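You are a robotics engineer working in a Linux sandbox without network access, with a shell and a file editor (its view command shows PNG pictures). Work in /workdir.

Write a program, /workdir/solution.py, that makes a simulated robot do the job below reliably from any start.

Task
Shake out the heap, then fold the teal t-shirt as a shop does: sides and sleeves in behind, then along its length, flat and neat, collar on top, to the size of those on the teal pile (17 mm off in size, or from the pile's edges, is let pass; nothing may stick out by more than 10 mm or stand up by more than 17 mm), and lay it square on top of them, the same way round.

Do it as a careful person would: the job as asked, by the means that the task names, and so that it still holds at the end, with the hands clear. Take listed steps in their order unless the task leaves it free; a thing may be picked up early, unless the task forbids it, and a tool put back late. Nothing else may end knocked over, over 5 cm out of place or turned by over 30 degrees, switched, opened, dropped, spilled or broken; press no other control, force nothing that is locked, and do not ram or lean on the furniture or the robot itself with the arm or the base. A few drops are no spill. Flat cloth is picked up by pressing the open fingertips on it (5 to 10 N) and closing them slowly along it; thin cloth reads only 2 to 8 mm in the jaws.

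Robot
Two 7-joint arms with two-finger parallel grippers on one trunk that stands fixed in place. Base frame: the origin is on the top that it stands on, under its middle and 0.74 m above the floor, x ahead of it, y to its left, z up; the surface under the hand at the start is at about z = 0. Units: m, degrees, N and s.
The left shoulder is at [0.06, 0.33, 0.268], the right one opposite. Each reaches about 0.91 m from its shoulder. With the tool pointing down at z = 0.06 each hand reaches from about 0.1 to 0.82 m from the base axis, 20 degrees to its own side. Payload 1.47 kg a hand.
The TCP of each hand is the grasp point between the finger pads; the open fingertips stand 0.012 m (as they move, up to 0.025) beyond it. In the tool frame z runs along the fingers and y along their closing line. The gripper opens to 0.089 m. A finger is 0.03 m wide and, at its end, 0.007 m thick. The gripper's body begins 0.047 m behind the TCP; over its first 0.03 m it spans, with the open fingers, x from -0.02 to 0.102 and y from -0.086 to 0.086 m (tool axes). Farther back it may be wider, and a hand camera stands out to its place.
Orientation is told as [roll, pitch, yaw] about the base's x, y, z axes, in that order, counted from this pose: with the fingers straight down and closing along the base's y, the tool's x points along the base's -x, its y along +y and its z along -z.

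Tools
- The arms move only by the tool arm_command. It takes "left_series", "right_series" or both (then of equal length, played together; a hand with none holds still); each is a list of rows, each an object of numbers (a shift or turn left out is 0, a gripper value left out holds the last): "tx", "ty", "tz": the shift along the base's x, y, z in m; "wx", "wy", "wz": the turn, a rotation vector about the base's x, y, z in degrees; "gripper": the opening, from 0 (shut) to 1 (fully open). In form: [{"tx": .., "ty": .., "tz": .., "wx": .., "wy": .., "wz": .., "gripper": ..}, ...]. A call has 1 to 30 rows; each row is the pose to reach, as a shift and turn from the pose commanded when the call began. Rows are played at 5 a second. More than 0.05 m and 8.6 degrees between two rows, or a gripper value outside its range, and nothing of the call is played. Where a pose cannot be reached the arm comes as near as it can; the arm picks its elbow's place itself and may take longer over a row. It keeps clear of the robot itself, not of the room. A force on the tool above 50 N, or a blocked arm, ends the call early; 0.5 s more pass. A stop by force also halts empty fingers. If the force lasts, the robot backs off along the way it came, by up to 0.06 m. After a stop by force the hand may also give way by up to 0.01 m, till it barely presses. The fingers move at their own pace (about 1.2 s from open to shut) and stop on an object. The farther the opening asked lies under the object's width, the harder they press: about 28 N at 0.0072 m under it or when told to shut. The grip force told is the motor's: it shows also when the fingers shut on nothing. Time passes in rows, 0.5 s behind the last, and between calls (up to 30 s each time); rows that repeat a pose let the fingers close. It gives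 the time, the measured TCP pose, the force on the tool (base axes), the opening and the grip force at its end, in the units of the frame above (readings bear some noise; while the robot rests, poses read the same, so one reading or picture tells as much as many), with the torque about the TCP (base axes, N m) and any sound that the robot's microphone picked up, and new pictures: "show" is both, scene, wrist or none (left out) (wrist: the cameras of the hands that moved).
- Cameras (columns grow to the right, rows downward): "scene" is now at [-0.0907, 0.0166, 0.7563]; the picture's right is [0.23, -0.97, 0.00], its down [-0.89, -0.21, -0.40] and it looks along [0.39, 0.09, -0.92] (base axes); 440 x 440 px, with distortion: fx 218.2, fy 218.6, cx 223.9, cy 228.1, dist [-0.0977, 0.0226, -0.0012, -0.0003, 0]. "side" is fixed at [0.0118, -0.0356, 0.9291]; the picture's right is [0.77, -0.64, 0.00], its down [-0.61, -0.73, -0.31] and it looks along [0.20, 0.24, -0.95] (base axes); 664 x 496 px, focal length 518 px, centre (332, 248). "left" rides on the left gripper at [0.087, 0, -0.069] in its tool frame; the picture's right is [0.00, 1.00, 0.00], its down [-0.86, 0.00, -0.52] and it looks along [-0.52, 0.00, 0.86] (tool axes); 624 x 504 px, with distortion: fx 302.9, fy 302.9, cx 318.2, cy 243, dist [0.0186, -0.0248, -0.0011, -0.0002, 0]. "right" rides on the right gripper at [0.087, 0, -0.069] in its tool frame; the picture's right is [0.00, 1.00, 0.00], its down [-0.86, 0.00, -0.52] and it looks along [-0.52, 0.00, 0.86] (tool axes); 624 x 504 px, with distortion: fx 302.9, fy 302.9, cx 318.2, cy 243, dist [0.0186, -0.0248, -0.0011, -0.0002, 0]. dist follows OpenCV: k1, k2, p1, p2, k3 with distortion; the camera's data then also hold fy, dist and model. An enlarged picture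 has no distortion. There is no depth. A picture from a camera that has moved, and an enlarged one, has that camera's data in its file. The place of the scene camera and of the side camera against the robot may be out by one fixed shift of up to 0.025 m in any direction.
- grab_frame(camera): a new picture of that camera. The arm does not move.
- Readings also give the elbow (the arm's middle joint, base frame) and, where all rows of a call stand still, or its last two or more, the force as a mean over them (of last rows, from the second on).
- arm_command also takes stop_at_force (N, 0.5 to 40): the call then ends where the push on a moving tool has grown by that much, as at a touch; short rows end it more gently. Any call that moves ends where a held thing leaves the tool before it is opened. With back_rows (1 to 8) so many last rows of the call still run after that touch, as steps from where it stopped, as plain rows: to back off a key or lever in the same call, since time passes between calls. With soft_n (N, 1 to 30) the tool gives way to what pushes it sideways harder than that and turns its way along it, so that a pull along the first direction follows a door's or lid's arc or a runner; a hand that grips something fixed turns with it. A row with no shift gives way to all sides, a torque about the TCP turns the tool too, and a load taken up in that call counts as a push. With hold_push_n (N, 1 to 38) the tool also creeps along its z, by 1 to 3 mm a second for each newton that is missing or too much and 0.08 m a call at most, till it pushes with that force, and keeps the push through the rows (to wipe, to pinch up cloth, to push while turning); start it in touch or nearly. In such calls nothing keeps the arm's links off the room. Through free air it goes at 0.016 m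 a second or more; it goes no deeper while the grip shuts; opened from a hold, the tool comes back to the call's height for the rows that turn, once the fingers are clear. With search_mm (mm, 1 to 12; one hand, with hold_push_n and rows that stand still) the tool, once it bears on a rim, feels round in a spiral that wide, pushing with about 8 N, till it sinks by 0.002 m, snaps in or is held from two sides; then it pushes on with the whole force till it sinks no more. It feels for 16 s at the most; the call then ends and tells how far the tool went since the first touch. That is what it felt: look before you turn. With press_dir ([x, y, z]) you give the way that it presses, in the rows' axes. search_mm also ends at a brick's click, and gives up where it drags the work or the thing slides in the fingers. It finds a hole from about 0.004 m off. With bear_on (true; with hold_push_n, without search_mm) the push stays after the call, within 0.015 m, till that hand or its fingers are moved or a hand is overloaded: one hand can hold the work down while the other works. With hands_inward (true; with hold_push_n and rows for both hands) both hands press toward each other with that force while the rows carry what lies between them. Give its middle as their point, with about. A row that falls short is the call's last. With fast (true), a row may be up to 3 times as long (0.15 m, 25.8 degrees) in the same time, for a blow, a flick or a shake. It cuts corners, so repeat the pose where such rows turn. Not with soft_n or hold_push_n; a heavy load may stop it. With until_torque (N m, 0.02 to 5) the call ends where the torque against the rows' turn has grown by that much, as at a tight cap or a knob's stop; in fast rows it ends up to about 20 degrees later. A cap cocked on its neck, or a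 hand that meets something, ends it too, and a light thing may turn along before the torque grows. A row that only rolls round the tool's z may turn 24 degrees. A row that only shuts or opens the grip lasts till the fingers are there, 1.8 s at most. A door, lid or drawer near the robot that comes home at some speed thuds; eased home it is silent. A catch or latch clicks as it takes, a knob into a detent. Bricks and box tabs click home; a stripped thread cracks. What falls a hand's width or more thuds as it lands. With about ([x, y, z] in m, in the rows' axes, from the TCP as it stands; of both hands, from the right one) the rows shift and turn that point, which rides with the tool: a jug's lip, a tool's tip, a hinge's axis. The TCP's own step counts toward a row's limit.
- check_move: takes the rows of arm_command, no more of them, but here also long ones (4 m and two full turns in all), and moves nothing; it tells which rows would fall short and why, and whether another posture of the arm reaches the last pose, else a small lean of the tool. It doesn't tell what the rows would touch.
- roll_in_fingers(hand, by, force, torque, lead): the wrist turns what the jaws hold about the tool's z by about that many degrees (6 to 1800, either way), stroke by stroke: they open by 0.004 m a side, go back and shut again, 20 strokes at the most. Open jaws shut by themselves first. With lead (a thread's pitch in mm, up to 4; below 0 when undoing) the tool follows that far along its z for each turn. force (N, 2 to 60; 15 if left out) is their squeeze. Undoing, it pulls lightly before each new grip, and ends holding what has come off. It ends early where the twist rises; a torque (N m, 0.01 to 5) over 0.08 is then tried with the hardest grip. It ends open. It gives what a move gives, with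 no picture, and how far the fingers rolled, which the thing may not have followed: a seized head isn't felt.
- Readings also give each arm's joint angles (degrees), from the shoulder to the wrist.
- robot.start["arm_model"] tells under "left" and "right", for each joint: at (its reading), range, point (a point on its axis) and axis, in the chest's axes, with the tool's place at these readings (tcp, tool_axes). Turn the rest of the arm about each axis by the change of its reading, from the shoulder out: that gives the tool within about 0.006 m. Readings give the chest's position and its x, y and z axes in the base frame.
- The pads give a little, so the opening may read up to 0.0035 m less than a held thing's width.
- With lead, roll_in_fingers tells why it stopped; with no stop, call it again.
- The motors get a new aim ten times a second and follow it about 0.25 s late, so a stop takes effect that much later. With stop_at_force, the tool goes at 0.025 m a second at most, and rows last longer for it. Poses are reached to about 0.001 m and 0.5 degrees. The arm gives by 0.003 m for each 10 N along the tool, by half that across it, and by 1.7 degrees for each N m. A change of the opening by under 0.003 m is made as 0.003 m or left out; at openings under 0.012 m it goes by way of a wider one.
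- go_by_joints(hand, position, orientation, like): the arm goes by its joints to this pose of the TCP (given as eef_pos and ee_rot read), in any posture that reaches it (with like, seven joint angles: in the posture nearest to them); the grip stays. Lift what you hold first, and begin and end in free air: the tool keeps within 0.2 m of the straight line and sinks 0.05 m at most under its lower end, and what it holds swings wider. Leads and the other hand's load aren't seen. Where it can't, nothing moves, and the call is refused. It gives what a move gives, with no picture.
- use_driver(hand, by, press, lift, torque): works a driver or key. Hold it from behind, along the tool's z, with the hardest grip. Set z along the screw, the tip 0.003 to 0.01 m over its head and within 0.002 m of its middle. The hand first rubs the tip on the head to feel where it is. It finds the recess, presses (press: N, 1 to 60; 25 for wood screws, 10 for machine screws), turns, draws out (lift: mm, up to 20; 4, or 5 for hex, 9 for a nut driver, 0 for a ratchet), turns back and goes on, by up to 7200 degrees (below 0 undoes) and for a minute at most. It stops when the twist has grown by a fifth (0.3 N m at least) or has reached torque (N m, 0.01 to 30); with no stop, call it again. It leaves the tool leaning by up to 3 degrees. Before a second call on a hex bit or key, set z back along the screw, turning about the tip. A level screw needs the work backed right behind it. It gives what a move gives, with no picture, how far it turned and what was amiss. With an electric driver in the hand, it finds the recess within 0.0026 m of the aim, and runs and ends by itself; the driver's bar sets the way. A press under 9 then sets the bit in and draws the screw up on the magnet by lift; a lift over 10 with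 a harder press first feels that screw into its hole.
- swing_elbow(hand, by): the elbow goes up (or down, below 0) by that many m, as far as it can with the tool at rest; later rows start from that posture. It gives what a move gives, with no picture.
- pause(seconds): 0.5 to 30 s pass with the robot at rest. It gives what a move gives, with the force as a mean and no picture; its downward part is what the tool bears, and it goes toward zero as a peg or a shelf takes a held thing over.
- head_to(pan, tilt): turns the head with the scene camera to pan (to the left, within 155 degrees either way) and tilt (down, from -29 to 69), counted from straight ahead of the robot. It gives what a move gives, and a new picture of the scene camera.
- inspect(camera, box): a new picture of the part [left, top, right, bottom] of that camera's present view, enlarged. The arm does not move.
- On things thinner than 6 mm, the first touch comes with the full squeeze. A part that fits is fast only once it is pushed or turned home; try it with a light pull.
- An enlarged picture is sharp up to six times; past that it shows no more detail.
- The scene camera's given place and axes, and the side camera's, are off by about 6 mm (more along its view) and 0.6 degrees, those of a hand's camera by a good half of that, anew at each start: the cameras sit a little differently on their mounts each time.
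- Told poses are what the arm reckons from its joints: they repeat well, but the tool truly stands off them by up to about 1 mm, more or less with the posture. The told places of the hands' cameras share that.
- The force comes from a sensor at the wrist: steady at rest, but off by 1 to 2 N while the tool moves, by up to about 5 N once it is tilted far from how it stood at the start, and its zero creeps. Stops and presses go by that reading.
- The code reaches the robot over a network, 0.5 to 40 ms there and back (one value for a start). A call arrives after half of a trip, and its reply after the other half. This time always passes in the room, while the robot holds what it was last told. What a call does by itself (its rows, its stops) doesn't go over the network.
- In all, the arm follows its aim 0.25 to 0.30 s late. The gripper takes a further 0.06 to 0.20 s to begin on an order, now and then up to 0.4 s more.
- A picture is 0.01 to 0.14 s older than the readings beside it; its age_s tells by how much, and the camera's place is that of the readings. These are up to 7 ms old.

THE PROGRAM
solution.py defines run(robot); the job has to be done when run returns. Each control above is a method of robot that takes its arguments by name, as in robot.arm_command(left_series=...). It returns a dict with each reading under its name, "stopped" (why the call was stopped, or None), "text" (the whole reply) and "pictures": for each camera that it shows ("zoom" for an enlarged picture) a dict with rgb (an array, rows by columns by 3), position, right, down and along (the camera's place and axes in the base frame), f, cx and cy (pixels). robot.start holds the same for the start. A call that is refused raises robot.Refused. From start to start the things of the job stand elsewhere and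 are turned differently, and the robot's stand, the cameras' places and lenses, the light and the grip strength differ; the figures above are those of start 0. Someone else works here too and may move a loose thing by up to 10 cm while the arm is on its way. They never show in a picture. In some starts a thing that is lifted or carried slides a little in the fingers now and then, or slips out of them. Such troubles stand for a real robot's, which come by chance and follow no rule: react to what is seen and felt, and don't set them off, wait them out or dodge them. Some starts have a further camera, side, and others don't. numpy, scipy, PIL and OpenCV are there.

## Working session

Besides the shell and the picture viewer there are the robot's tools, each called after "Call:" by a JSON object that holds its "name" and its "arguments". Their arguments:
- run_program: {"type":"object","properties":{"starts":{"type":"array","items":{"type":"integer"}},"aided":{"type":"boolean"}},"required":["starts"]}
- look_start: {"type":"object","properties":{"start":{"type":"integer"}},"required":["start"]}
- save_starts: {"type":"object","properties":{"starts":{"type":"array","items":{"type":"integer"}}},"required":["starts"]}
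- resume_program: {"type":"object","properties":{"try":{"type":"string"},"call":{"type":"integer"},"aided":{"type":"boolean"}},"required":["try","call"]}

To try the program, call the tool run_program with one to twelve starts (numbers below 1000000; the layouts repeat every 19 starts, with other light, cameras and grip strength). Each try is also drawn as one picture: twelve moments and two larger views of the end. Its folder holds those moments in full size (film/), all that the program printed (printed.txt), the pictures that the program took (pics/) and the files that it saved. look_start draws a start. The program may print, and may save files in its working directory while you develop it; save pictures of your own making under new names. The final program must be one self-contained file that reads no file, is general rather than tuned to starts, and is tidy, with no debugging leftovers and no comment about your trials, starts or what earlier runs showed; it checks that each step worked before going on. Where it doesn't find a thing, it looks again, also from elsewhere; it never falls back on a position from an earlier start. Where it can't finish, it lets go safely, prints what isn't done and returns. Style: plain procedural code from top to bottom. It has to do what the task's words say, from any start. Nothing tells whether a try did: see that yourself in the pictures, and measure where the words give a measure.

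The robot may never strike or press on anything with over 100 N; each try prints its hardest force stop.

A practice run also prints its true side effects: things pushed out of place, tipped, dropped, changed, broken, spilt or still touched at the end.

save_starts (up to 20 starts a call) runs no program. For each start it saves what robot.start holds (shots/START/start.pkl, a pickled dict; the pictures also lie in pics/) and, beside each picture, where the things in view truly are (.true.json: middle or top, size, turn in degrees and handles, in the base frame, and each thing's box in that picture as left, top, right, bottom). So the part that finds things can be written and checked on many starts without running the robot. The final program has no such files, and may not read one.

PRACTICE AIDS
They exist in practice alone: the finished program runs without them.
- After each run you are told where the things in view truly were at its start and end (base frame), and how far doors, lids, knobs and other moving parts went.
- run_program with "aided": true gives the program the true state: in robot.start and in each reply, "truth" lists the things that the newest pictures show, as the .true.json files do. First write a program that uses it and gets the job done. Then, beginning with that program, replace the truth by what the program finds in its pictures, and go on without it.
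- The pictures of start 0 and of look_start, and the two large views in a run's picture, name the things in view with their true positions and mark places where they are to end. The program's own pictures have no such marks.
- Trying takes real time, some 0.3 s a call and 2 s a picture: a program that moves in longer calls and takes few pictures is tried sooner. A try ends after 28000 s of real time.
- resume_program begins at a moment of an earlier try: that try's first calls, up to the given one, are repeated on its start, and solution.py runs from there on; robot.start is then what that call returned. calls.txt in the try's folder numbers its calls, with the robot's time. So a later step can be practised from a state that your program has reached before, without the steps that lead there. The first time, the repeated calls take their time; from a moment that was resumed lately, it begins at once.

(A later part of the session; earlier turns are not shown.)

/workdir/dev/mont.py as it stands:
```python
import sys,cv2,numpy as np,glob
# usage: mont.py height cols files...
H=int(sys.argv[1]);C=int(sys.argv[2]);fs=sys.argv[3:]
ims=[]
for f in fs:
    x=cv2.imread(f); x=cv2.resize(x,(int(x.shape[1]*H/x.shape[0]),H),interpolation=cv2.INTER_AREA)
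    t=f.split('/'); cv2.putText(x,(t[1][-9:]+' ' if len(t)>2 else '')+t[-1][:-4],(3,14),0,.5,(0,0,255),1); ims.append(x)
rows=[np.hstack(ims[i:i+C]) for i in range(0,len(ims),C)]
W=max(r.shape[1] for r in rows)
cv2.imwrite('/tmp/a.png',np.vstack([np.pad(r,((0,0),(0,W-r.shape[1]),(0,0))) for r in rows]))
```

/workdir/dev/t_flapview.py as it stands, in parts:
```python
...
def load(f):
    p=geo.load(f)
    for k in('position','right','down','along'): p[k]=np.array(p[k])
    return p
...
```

```bash
cd /workdir; cat runs/017_start12/log.txt | cut -c1-260; echo; cat runs/017_start1/log.txt| cut -c1-260; ls runs/017_start12 runs/017_start1
```

```text
   edge 0 0.73 0.3 0.017
   edge 90 0.49 0.02 -0.002
   edge 180 0.08 -0.01 0.032
   edge -90 0.46 0.39 0.024
shirt [0.185 0.075] [array([0.19, 0.08]), array([0.22, 0.64])] [np.False_, np.False_] 35 [0.35371429 0.80828571]
    truth {'centre': [0.169, 0.057, 0.032], 'corners': [[0.052, 0.009, 0.008], [0.125, -0.041, 0.002], [0.269, 0.128, 0.004], [0.22, 0.158, 0.004]], 'top_z': 0.111, 'lies_open': 0.2, 'neck': [0.147, -0.027, 0.005]}
    truth pile [0.135, 0.53, 0.031] -90.0
pile {'centre': [0.136, 0.536], 'up': [1.0, 0.019], 'length': 0.224, 'width': 0.187, 'top': 0.04, 'disc': [0.109, 0.536]} 1.1
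   elbow left [0.03 0.16 0.51] [-0.0509, 0.1789, 0.4989] 14.1
      -> [-0.014, 0.1661, 0.5049] 15.3 [-68.0, -47.3, -7.6, 143.6, -7.9, 66.6, 7.2]
    truth {'centre': [0.169, 0.057, 0.032], 'corners': [[0.052, 0.009, 0.008], [0.125, -0.041, 0.002], [0.269, 0.128, 0.004], [0.22, 0.158, 0.004]], 'top_z': 0.111, 'lies_open': 0.2, 'neck': [0.147, -0.027, 0.005]}
    truth pile [0.135, 0.53, 0.031] -90.0
    truth {'centre': [0.169, 0.057, 0.032], 'corners': [[0.052, 0.009, 0.008], [0.125, -0.041, 0.002], [0.269, 0.128, 0.004], [0.22, 0.158, 0.004]], 'top_z': 0.111, 'lies_open': 0.2, 'neck': [0.147, -0.027, 0.005]}
    truth pile [0.135, 0.53, 0.031] -90.0
relief pile median 0.036 p95 0.042 p99.5 0.054
pile {'centre': [0.137, 0.532], 'up': [1.0, 0.018], 'length': 0.225, 'width': 0.184, 'top': 0.036, 'disc': [0.111, 0.532]} 1.1
== spread 18.8
   travel room -0.004 3
   elbow left [0.14 0.08 0.41] [-0.1069, 0.0941, 0.3379] 18.8
      -> [-0.1071, 0.094, 0.3389] 21.5 [-59.5, -85.1, -28.1, 162.0, -14.1, 91.5, -56.7]
    truth {'centre': [0.169, 0.057, 0.032], 'corners': [[0.052, 0.009, 0.008], [0.125, -0.041, 0.002], [0.269, 0.128, 0.004], [0.22, 0.158, 0.004]], 'top_z': 0.111, 'lies_open': 0.2, 'neck': [0.147, -0.027, 0.005]}
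drag to [0.427 0.364] 0.137
   elbow left [-0.03  0.51  0.48] [-0.1671, 0.388, 0.451] 26.2
      -> [-0.1, 0.4681, 0.478] 27.6 [43.4, -55.2, 11.1, 140.2, 11.9, 82.8, -13.5]
   press {'l': (6.8, 0.003)}
pinched t 33.2 | l [0.254, 0.115, 0.029] F6.3 gap 0.0032 q[1, -10, 51, 164, 20, 23, 66]
    truth {'centre': [0.33, 0.253, 0.027], 'corners': [[0.204, 0.209, 0.014], [0.295, 0.097, 0.011], [0.442, 0.373, 0.062], [0.407, 0.382, 0.029]], 'top_z': 0.082, 'lies_open': 0.27, 'neck': [0.36, 0.187, 0.009]}
    truth pile [0.135, 0.53, 0.031] -90.0
   press {'r': (1.5, 0.003)}
   press {'r': (3.7, 0.0008)}
   press {'r': (5.9, -0.0002)}
pinched t 51.1 | r [0.301, 0.117, 0.027] F4.7 gap 0.0041 q[32, 29, 30, 119, -23, 37, 15]
work place 1 [0.4 0. ] 0 0.03
work place -1 [0.36 0.  ] -180 0.029
stretch 0.29 -0.2
!! Halt the shirt is not held by both hands
== spread 64.6
    truth {'centre': [0.382, -0.265, 0.026], 'corners': [[0.284, -0.39, 0.01], [0.345, -0.401, 0.01], [0.489, -0.201, 0.009], [0.347, -0.114, 0.013]], 'top_z': 0.093, 'lies_open': 0.24, 'neck': [0.382, -0.288, 0.008]}
   elbow left [-0.01  0.52  0.49] [-0.1521, 0.4138, 0.4601] 67.8
      -> [-0.077, 0.481, 0.4849] 69.1 [50.6, -53.3, 10.9, 139.5, 11.1, 81.6, -12.1]
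    truth {'centre': [0.382, -0.265, 0.026], 'corners': [[0.284, -0.39, 0.01], [0.345, -0.401, 0.01], [0.489, -0.201, 0.009], [0.347, -0.114, 0.013]], 'top_z': 0.093, 'lies_open': 0.24, 'neck': [0.382, -0.288, 0.008]}
drag to [0.361 0.109] 0.175
   press {'l': (5.1, 0.003)}
pinched t 90.3 | l [0.358, -0.134, 0.03] F3.6 gap 0.0041 q[47, 31, 10, 109, -8, 39, -13]
    truth {'centre': [0.371, -0.099, 0.023], 'corners': [[0.264, -0.272, 0.004], [0.414, -0.249, 0.002], [0.498, -0.076, 0.009], [0.357, 0.13, 0.069]], 'top_z': 0.074, 'lies_open': 0.35, 'neck': [0.367, -0.222, 0.002]}
   press {'r': (0.2, 0.003)}
   press {'r': (6.5, -0.0009)}
pinched t 104.6 | r [0.283, -0.265, 0.03] F6.4 gap 0.0035 q[-5, -3, 38, 159, -26, 47, -23]
work place 1 [0.4 0. ] 0 0.03
work place -1 [0.36 0.  ] -180 0.029
stretch 0.24 2.0
hang top -0.036 print 0
laid t 119.7 | l [0.482, 0.233, 0.031] F5.2 gap 0.0041 q[19, 14, -5, 136, 3, 29, -54] | r [0.481, -0.233, 0.031] F2.7 gap 0.0035 q[2, 14, 10, 136, -5, 29, -73]
== open_collar 122.5
    truth {'centre': [0.397, 0.013, 0.005], 'corners': [[0.212, 0.127, 0.009], [0.314, -0.17, 0.002], [0.499, -0.233, 0.004], [0.488, 0.252, 0.006]], 'top_z': 0.023, 'lies_open': 0.68, 'neck': [0.284, -0.126, 0.004]}
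    truth {'centre': [0.397, 0.013, 0.005], 'corners': [[0.212, 0.127, 0.009], [0.314, -0.17, 0.002], [0.499, -0.233, 0.004], [0.488, 0.252, 0.006]], 'top_z': 0.023, 'lies_open': 0.68, 'neck': [0.284, -0.126, 0.004]}
    truth {'centre': [0.397, 0.013, 0.005], 'corners': [[0.212, 0.127, 0.009], [0.314, -0.17, 0.002], [0.499, -0.233, 0.004], [0.488, 0.252, 0.006]], 'top_z': 0.023, 'lies_open': 0.68, 'neck': [0.284, -0.126, 0.004]}
first -40 width 0.295 lengths [0.274 0.413] [0.432 0.41 ] dark [0.063, 0.01] text 0 area 0.0956
turn over: room 0.021 {'left': ([0.407, 0.136, 0.001, 50.0, 0.0, 0.0], [0.624, -0.078, 0.004, 50.0, 0.0, 0.0]), 'right': ([0.505, -0.181, 0.001, 50.0, -6.428, -7.66], [0.509, -0.216, 0.004, 50.0, -6.428, -7.66])}
   press {'l': (5.2, 0.001), 'r': (4.5, 0.001)}
   press {'l': (6.5, 0.0), 'r': (6.9, -0.0004)}
pinched t 136.9 | l [0.41, 0.133, 0.028] F7.3 gap 0.0061 q[5, 10, 23, 143, -9, 25, 86] | r [0.499, -0.188, 0.03] F4.9 gap 0.0035 q[3, 23, 17, 121, -16, 45, -18]
over t 141.8 | l [0.626, -0.079, 0.032] F5.5 gap 0.0061 q[27, 61, 16, 56, -16, 63, 93] | r [0.502, -0.225, 0.031] F1.4 gap 0.0035 q[0, 22, 15, 123, -16, 45, -22]
== fold_sides 145.7
    truth {'centre': [0.536, -0.096, 0.01], 'corners': [[0.34, -0.14, 0.002], [0.494, -0.292, 0.009], [0.706, -0.017, 0.013], [0.634, 0.047, 0.005]], 'top_z': 0.038, 'lies_open': 0.44, 'neck': [0.356, -0.127, 0.009]}
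   elbow left [-0.    0.39  0.55] [-0.051, 0.332, 0.5438] 149.8
      -> [-0.0309, 0.36, 0.5496] 151.0 [25.4, -28.5, 13.6, 115.2, 8.5, 75.8, -7.2]
    truth {'centre': [0.536, -0.096, 0.01], 'corners': [[0.34, -0.14, 0.002], [0.494, -0.292, 0.009], [0.706, -0.017, 0.013], [0.634, 0.047, 0.005]], 'top_z': 0.038, 'lies_open': 0.44, 'neck': [0.356, -0.127, 0.009]}
open -53 width 0.324 lengths [0.206 0.23 ] 0.243 sleeves [0.2   0.166] area 0.0613
!! Spoilt the shirt does not lie open
   travel room 0.005 2
end t 156.6 | l [0.377, 0.512, 0.225] F-0.3 gap 0.0884 q[-13, -24, -14, 141, -7, 57, 6] | r [0.426, -0.349, 0.225] F0.0 gap 0.0887 q[-11, -23, 8, 141, 3, 57, -3]

   edge 45 1.05 0.3 0.022
   edge 135 0.4 0.31 0.012
   edge -135 0.35 0.32 0.022
   edge -45 0.4 -0.08 0.031
shirt [0.505 0.265] [array([ 0.29, -0.02]), array([0.51, 0.27])] [np.True_, np.False_] 45 [-0.08866667 -0.11866667]
    truth {'centre': [0.485, 0.274, 0.032], 'corners': [[0.605, 0.254, 0.004], [0.593, 0.309, 0.004], [0.368, 0.324, 0.008], [0.384, 0.236, 0.002]], 'top_z': 0.111, 'lies_open': 0.2, 'neck': [0.41, 0.231, 0.005]}
    truth pile [0.264, -0.012, 0.031] 64.0
pile {'centre': [0.264, -0.013], 'up': [-0.904, 0.427], 'length': 0.223, 'width': 0.18, 'top': 0.04, 'disc': [0.287, -0.024]} 154.7
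    truth {'centre': [0.485, 0.274, 0.032], 'corners': [[0.605, 0.254, 0.004], [0.593, 0.309, 0.004], [0.368, 0.324, 0.008], [0.384, 0.236, 0.002]], 'top_z': 0.111, 'lies_open': 0.2, 'neck': [0.41, 0.231, 0.005]}
    truth pile [0.264, -0.012, 0.031] 64.0
    truth {'centre': [0.485, 0.274, 0.032], 'corners': [[0.605, 0.254, 0.004], [0.593, 0.309, 0.004], [0.368, 0.324, 0.008], [0.384, 0.236, 0.002]], 'top_z': 0.111, 'lies_open': 0.2, 'neck': [0.41, 0.231, 0.005]}
    truth pile [0.264, -0.012, 0.031] 64.0
relief pile median 0.036 p95 0.042 p99.5 0.043
pile {'centre': [0.265, -0.013], 'up': [-0.904, 0.427], 'length': 0.227, 'width': 0.186, 'top': 0.036, 'disc': [0.288, -0.024]} 154.8
== spread 20.0
   elbow left [-0.01  0.42  0.54] [-0.07, 0.36, 0.5341] 20.0
      -> [-0.051, 0.3809, 0.5401] 22.4 [32.3, -33.7, 17.8, 144.8, 14.8, 56.5, -18.0]
    truth {'centre': [0.485, 0.274, 0.032], 'corners': [[0.605, 0.254, 0.004], [0.593, 0.309, 0.004], [0.368, 0.324, 0.008], [0.384, 0.236, 0.002]], 'top_z': 0.111, 'lies_open': 0.2, 'neck': [0.41, 0.231, 0.005]}
    truth pile [0.264, -0.012, 0.031] 64.0
drag to [0.526 0.816] -0.024
   press {'l': (2.5, 0.003)}
   press {'l': (4.4, 0.0014)}
pinched t 35.8 | l [0.588, 0.261, 0.029] F4.3 gap 0.0023 q[5, 28, 2, 113, -2, 37, 0]
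    truth {'centre': [0.507, 0.704, 0.028], 'corners': [[0.591, 0.57, 0.012], [0.52, 0.843, 0.028], [0.439, 0.795, 0.034], [0.447, 0.591, 0.007]], 'top_z': 0.086, 'lies_open': 0.25, 'neck': [0.571, 0.669, 0.006]}
   travel room -0.214 2
   >> 45.6 right hand out of reach, approached as far as the arm can: row 3 (row 3: the arm is stretched; short by 0.021 m and 2.0 degrees)
!! Halt an arm was stopped
== spread 53.3
    truth {'centre': [0.506, 0.705, 0.023], 'corners': [[0.591, 0.57, 0.012], [0.534, 0.849, 0.018], [0.452, 0.816, 0.017], [0.448, 0.591, 0.006]], 'top_z': 0.082, 'lies_open': 0.27, 'neck': [0.572, 0.669, 0.006]}
    truth pile [0.264, -0.012, 0.031] 64.0
    truth {'centre': [0.506, 0.705, 0.023], 'corners': [[0.591, 0.57, 0.012], [0.534, 0.849, 0.018], [0.452, 0.816, 0.017], [0.448, 0.591, 0.006]], 'top_z': 0.082, 'lies_open': 0.27, 'neck': [0.572, 0.669, 0.006]}
    truth pile [0.264, -0.012, 0.031] 64.0
drag to [0.115 0.784] -0.281
   press {'l': (-0.5, 0.003)}
   press {'l': (3.4, -0.0013)}
   press {'l': (4.8, -0.0025)}
pinched t 67.3 | l [0.506, 0.856, 0.028] F6.5 gap 0.0036 q[-40, 48, -8, 84, -15, 34, 59]
   >> 70.1 stopped in row 11 (left hand): the force on the tool passed its limit at 79 N (the readings are from after the stop); the commanded pose is now the measured one
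!! Halt an arm was stopped
   travel room -0.004 2
   elbow left [0.08 0.39 0.56] [0.147, 0.3521, 0.552] 72.5
      -> [0.147, 0.3521, 0.552] 73.4 [20.9, 16.4, -101.0, 154.1, -42.5, -15.0, 55.4]
end t 78.9 | l [0.387, 0.519, 0.227] F0.1 gap 0.0888 q[115, 23, -149, 137, 16, 60, -14] | r [0.424, -0.35, 0.225] F0.4 gap 0.0884 q[-5, -24, 1, 142, 0, 56, 0]
runs/017_start1:
calls.txt
film
film.png
log.txt
m01_search.png
m02_rpile.png
m03_heap.png
m04_dragged.png
m05_heap.png
m06_heap.png
pics
printed.txt
solution.py

runs/017_start12:
calls.txt
film
film.png
log.txt
m01_search.png
m02_rpile.png
m03_heap.png
m04_dragged.png
m05_heap.png
m06_dragged.png
m07_hang.png
m08_first.png
m09_first.png
m10_first.png
m11_open.png
m12_open.png
pics
printed.txt
solution.py
```

```bash
cd /workdir && python3 dev/mont.py 300 6 runs/017_start12/m*.png runs/017_start1/m*.png
```

```text
(no output)
```

View /tmp/a.png

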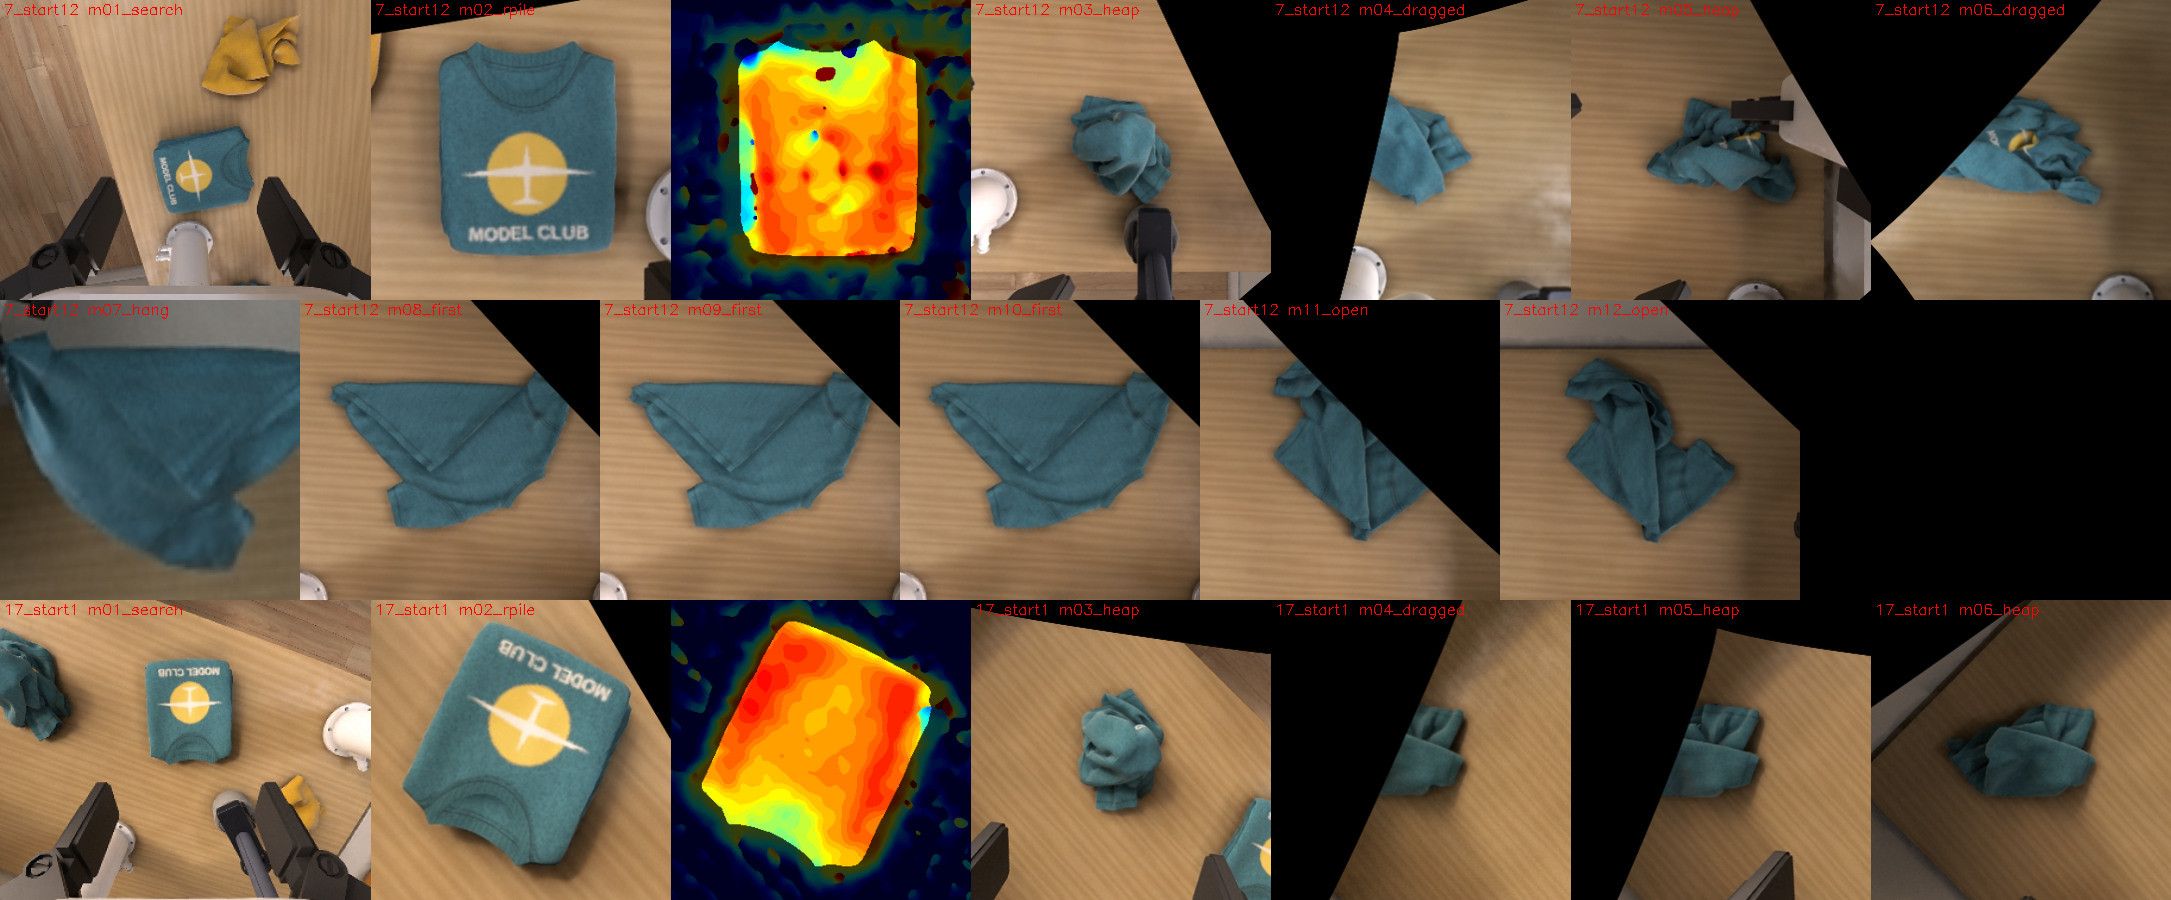

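View /workdir/runs/017_start12/film.png

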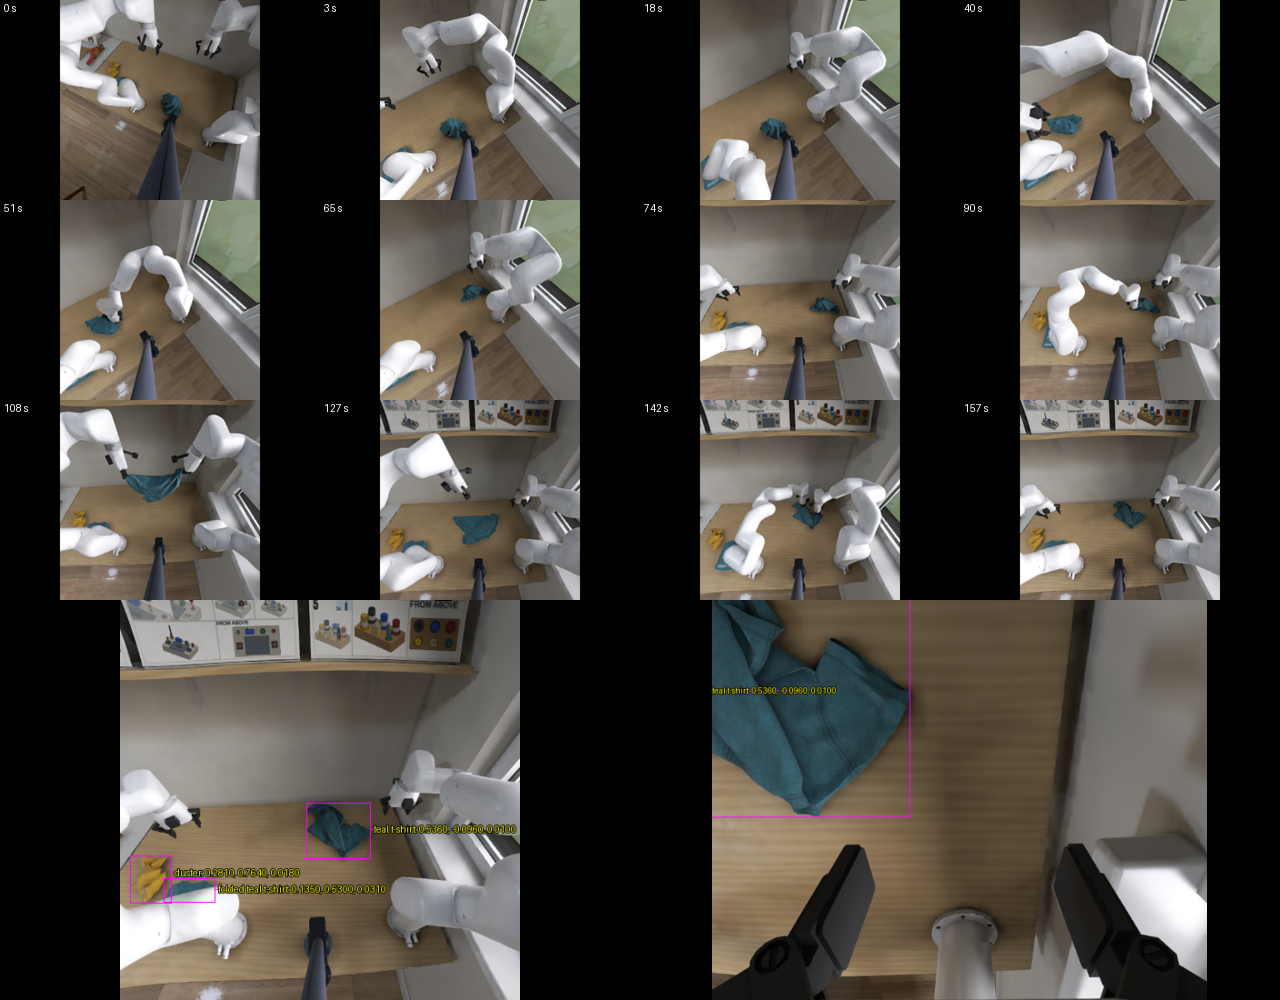

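```bash
cd /workdir && sed -n 1,120p src/x_first.py | cut -c1-220
```

```text
def best_spot(h, xy, z, along):
    return postures(h, np.array([[xy[0], xy[1], z, along, 0, 0]]), 1)[0][0][0]


def held(m, d, w, z, cams):
    return {h: free_stance(h, m + s * w * d, z, cams[h]) for h, s in zip(HANDS, (1, -1))}


def overview(robot, C, name):
    travel(robot, {'left': view_stance('left', C + [0, -0.02], cam=-20, ahead=0.22), 'right': resting('right')}, FULL)
    return look(robot, 'left', C, name)


def end_of(o, p, toward):
    q = o[norm(o - p) < 0.035].mean(0); d = normed(toward - q)
    return q + 0.006 * d, d


def first_lay(robot, way):
    t = [x for x in robot.start['truth'] if x['name'] == 'teal t-shirt'][0]
    c = np.array(t['centre'][:2]); A = c[0] < 0.3
    C = np.array([0.42, 0.0]); EY = np.array([0, 1.0])
    jump(robot, 'right', resting('right'))
    jump(robot, 'left', view_stance('left', c, 0.42, 15, cam=-60 if A else None, ahead=-0.1))
    o = look(robot, 'left', c, 'heap'); c = (o.max(0) + o.min(0)) / 2
    D = norm(o[:, None] - o[None]); i, j = np.unravel_index(D.argmax(), D.shape)
    q, d = end_of(o, max((o[i], o[j]), key=lambda p: norm(p - BASE['right'])), c)
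    V = best_spot('left', q, 0.005, angle(d))
    pinch(robot, {'left': V}, 0.03)
    goal = np.array([0.52, 0.3])
    glide(robot, {'left': raised(V, 0.035) - np.r_[0.03 * d, 0, 0, 0, 0]}, {'left': free_stance('left', goal, 0.06, V[3])})
    glide(robot, {'right': view_stance('right', c + 0.3 * (goal - c), 0.42, 31, ahead=0.1), 'gap': FULL}); tell('dragged')
    o = look(robot, 'right', (c + goal) / 2, 'dragged')
    q, d = end_of(o, o[norm(o - goal).argmax()], goal)
    pinch(robot, {'right': best_spot('right', q, 0.004, angle(d))}, 0.03)
    aim = S['aim']
    turn = wrap(90 - angle(aim['left'] - aim['right']))
    cams = {}
    for h, s in zip(HANDS, (1, -1)):
        az = angle(C + s * 0.2 * EY - BASE[h]); cams[h] = az + np.clip(wrap(aim[h][3] + turn - az), -110, 110)
    w = min(norm(aim['left'][:2] - aim['right'][:2]) / 2, 0.19); H = 0.40
    glide(robot, {h: raised(aim[h], 0.05) for h in HANDS}, held(C, EY, w, 0.25, cams), held(C, EY, w, H, cams)); tell('up')
    f = 0
    while w < 0.3 and f < 1.6:
        w += 0.02 if f < 0.5 else 0.01
        glide(robot, held(C, EY, w, H, cams))
        f = (force('right')[1] - force('left')[1]) / 2
    w -= 0.006; log('stretch', round(w, 3), f)
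    top = held(C, EY, w, H, cams); low = {h: V + [0.02, 0, -0.09, 0, 0, 0] for h, V in top.items()}
    glide(robot, low, top, low, top, step=0.14, turn=24, fast=True); tell('shaken')
    a, b = np.array([[0.15, 0], [0.50, 0]]) if way > 0 else np.array([[0.69, 0], [0.35, 0]])
    L = 0.33
    glide(robot, held(a, EY, w, 0.37, cams))
    glide(robot, *[held(a + (b - a) * k, EY, w, z, cams) for k, z in ((0.15, L - 0.03), (0.45, 0.55 * L), (0.8, 0.12 * L), (1, 0.006))], step=0.04); tell('laid')
    grip(robot, HANDS, 0.03)
    return C, overview(robot, C, 'first')


def frame():
    a, b = [np.array(p[:2]) for p in S['tee']['own_corners'][:2]]
    m = (a + b) / 2; e = left_of(normed(a - b))
    e = e * np.sign((np.array(S['tee']['centre'][:2]) - m) @ e)
    return m, e, left_of(e)


def arc(p, q, along, z0, z1, rise, tip, n):
    f = np.linspace(0, 1, n); u = normed(q - p); r = norm(q - p) / 2
    return np.array([np.r_[p + u * r * (1 - np.cos(np.pi * k)), z0 + (z1 - z0) * k + rise * r * np.sin(np.pi * k), along, -u * tip * k] for k in f])


def turn_over(robot, name, jobs, gap=0.024, push=5.0, rise=0.6, tip=0.0, open_to=0.02, wipe=0.025, up=0.0, peek=True):
    """jobs: (from, to, fingers' width direction, z0, z1)"""
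    room, ways = share_out([arc(*j, rise, tip, 5) for j in jobs])
    log(name, 'room', round(room, 3), {h: (np.round(V[0]).tolist()[3:], np.round(V[-1]).tolist()[3:]) for h, V in ways.items()})
    pinch(robot, {h: V[0] for h, V in ways.items()}, gap, push)
    n = int(max(norm(j[1] - j[0]) for j in jobs) / 0.02) + 4
    rows, U = {}, {}
    for h, V in ways.items():
        j = min(jobs, key=lambda j: norm(j[0] - V[0, :2]))
        rows[h] = arc(*j, rise, 0, n); rows[h][:, 3:] = np.linspace(V[0, 3:], V[-1, 3:], n); U[h] = np.r_[normed(j[1] - j[0]), 0, 0, 0, 0]
    first = list(ways)[0]
    if peek: closeup(robot, first, name + '_a')
    glide(robot, *[{h: V[i] for h, V in rows.items()} for i in range(1, n)]); tell('over', list(ways))
    if peek: closeup(robot, first, name + '_b')
    drop = open_to / 2 * np.sin(np.radians(tip))
    end = {h: raised(V[-1], drop) for h, V in rows.items()}
    glide(robot, dict(end, gap=open_to, rows=3))
    if peek: closeup(robot, first, name + '_c')
    glide(robot, dict({h: raised(V + wipe * U[h], up) for h, V in end.items()}, rows=2), {h: raised(V + (wipe + 0.005) * U[h], 0.04) for h, V in end.items()})


def flap(robot, C, inset=0.006, t=0.085, extra=0.008, **kw):
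    m, e, d = frame(); N = np.array(S['tee']['neck'][:2])
    drop = np.interp(t, [0.065, 0.13], [0.012, 0.043]) + inset
    jobs = [(N + drop * e + sg * t * d, m + (0.43 - drop + extra) * e + sg * t * d, angle(d), 0.008, 0.004) for sg in (1, -1)]
    turn_over(robot, 'flap', jobs, **kw)
    return overview(robot, C, 'flap')


def side(robot, C, o, fr, sg, inset=0.006, z1=0.008, yt=False, **kw):
    m, e, d = fr; d = d * sg
    st = np.stack([(o - m) @ e, (o - m) @ d], 1)
    tip_ = st[st[:, 1].argmax()]
    q = st[(st[:, 1] > tip_[1] - 0.02)].mean(0); q[1] = tip_[1] - 0.008 - inset
    F = 0.089
    jobs = [(m + s * e + t * d, m + s * e + (2 * F - t) * d, angle(d if yt else e), 0.004, z) for (s, t), z in ((q, z1), ((0.018, 0.160 - inset), 0.008))]
    turn_over(robot, 'side', jobs, **kw)
    return overview(robot, C, 'side')


def length(robot, C, o, fr, inset=0.006, t=0.06, **kw):
    m, e, d = fr
    st = np.stack([(o - m) @ e, (o - m) @ d], 1)
    hem = st[st[:, 0] < 0.1]; mid = (hem[:, 1].max() + hem[:, 1].min()) / 2
    s0 = np.median(st[(st[:, 0] < 0.1) & (abs(st[:, 1] - mid) < 0.07), 0]); s1 = st[:, 0].max()
    log('strip', round(s0, 3), round(s1, 3), 'width', round(np.ptp(hem[:, 1]), 3), round(np.ptp(st[:, 1]), 3))
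    target = s1 - (2 * 0.229 - (s1 - s0)) - 0.012 - inset
    jobs = [(m + (s0 + inset) * e + (mid + sg * t) * d, m + target * e + (mid + sg * t) * d, angle(d), 0.008, 0.016) for sg in (1, -1)]
```

```bash
cd /workdir && python3 - <<'E'
import json,glob
import numpy as np
for k in range(19):
    f=sorted(glob.glob(f'shots/{k}/pics/*.true.json'))
    seen={}
    for g in f:
        d=json.load(open(g))
        things=d if isinstance(d,list) else d.get('things',d)
        for t in things:
            if t['name']=='teal t-shirt': seen=t
    print(k,{a:b for a,b in seen.items() if a in('centre','own_corners','neck')})
E
```

```text
0 {'centre': [0.169, 0.057, 0.032], 'own_corners': [[0.165, 0.136, 0.001], [0.174, 0.064, 0.001], [0.071, 0.008, 0.001], [0.246, 0.112, 0.001]], 'neck': [0.147, -0.027, 0.005]}
1 {'centre': [0.485, 0.274, 0.032], 'own_corners': [[0.538, 0.333, 0.001], [0.493, 0.276, 0.001], [0.381, 0.309, 0.001], [0.578, 0.259, 0.001]], 'neck': [0.41, 0.231, 0.005]}
2 {'centre': [0.476, 0.292, 0.032], 'own_corners': [[0.424, 0.232, 0.001], [0.468, 0.29, 0.001], [0.581, 0.257, 0.001], [0.383, 0.307, 0.001]], 'neck': [0.551, 0.335, 0.005]}
3 {'centre': [0.151, 0.063, 0.032], 'own_corners': [[0.155, -0.016, 0.001], [0.146, 0.056, 0.001], [0.249, 0.112, 0.001], [0.074, 0.008, 0.001]], 'neck': [0.173, 0.147, 0.005]}
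4 {'centre': [0.476, 0.292, 0.032], 'own_corners': [[0.424, 0.232, 0.001], [0.468, 0.29, 0.001], [0.581, 0.257, 0.001], [0.383, 0.307, 0.001]], 'neck': [0.551, 0.335, 0.005]}
5 {'centre': [0.169, 0.057, 0.032], 'own_corners': [[0.165, 0.136, 0.001], [0.174, 0.064, 0.001], [0.071, 0.008, 0.001], [0.246, 0.112, 0.001]], 'neck': [0.147, -0.027, 0.005]}
6 {'centre': [0.169, 0.057, 0.032], 'own_corners': [[0.165, 0.136, 0.001], [0.174, 0.064, 0.001], [0.071, 0.008, 0.001], [0.246, 0.112, 0.001]], 'neck': [0.147, -0.027, 0.005]}
7 {'centre': [0.485, 0.274, 0.032], 'own_corners': [[0.538, 0.333, 0.001], [0.493, 0.276, 0.001], [0.381, 0.309, 0.001], [0.578, 0.259, 0.001]], 'neck': [0.41, 0.231, 0.005]}
8 {'centre': [0.485, 0.274, 0.032], 'own_corners': [[0.538, 0.333, 0.001], [0.493, 0.276, 0.001], [0.381, 0.309, 0.001], [0.578, 0.259, 0.001]], 'neck': [0.41, 0.231, 0.005]}
9 {'centre': [0.169, 0.057, 0.032], 'own_corners': [[0.165, 0.136, 0.001], [0.174, 0.064, 0.001], [0.071, 0.008, 0.001], [0.246, 0.112, 0.001]], 'neck': [0.147, -0.027, 0.005]}
10 {'centre': [0.151, 0.063, 0.032], 'own_corners': [[0.155, -0.016, 0.001], [0.146, 0.056, 0.001], [0.249, 0.112, 0.001], [0.074, 0.008, 0.001]], 'neck': [0.173, 0.147, 0.005]}
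11 {'centre': [0.169, 0.057, 0.032], 'own_corners': [[0.165, 0.136, 0.001], [0.174, 0.064, 0.001], [0.071, 0.008, 0.001], [0.246, 0.112, 0.001]], 'neck': [0.147, -0.027, 0.005]}
12 {'centre': [0.169, 0.057, 0.032], 'own_corners': [[0.165, 0.136, 0.001], [0.174, 0.064, 0.001], [0.071, 0.008, 0.001], [0.246, 0.112, 0.001]], 'neck': [0.147, -0.027, 0.005]}
13 {'centre': [0.151, 0.063, 0.032], 'own_corners': [[0.155, -0.016, 0.001], [0.146, 0.056, 0.001], [0.249, 0.112, 0.001], [0.074, 0.008, 0.001]], 'neck': [0.173, 0.147, 0.005]}
14 {'centre': [0.151, 0.063, 0.032], 'own_corners': [[0.155, -0.016, 0.001], [0.146, 0.056, 0.001], [0.249, 0.112, 0.001], [0.074, 0.008, 0.001]], 'neck': [0.173, 0.147, 0.005]}
15 {'centre': [0.169, 0.057, 0.032], 'own_corners': [[0.165, 0.136, 0.001], [0.174, 0.064, 0.001], [0.071, 0.008, 0.001], [0.246, 0.112, 0.001]], 'neck': [0.147, -0.027, 0.005]}
16 {'centre': [0.151, 0.063, 0.032], 'own_corners': [[0.155, -0.016, 0.001], [0.146, 0.056, 0.001], [0.249, 0.112, 0.001], [0.074, 0.008, 0.001]], 'neck': [0.173, 0.147, 0.005]}
17 {'centre': [0.151, 0.063, 0.032], 'own_corners': [[0.155, -0.016, 0.001], [0.146, 0.056, 0.001], [0.249, 0.112, 0.001], [0.074, 0.008, 0.001]], 'neck': [0.173, 0.147, 0.005]}
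18 {'centre': [0.169, 0.057, 0.032], 'own_corners': [[0.165, 0.136, 0.001], [0.174, 0.064, 0.001], [0.071, 0.008, 0.001], [0.246, 0.112, 0.001]], 'neck': [0.147, -0.027, 0.005]}
```

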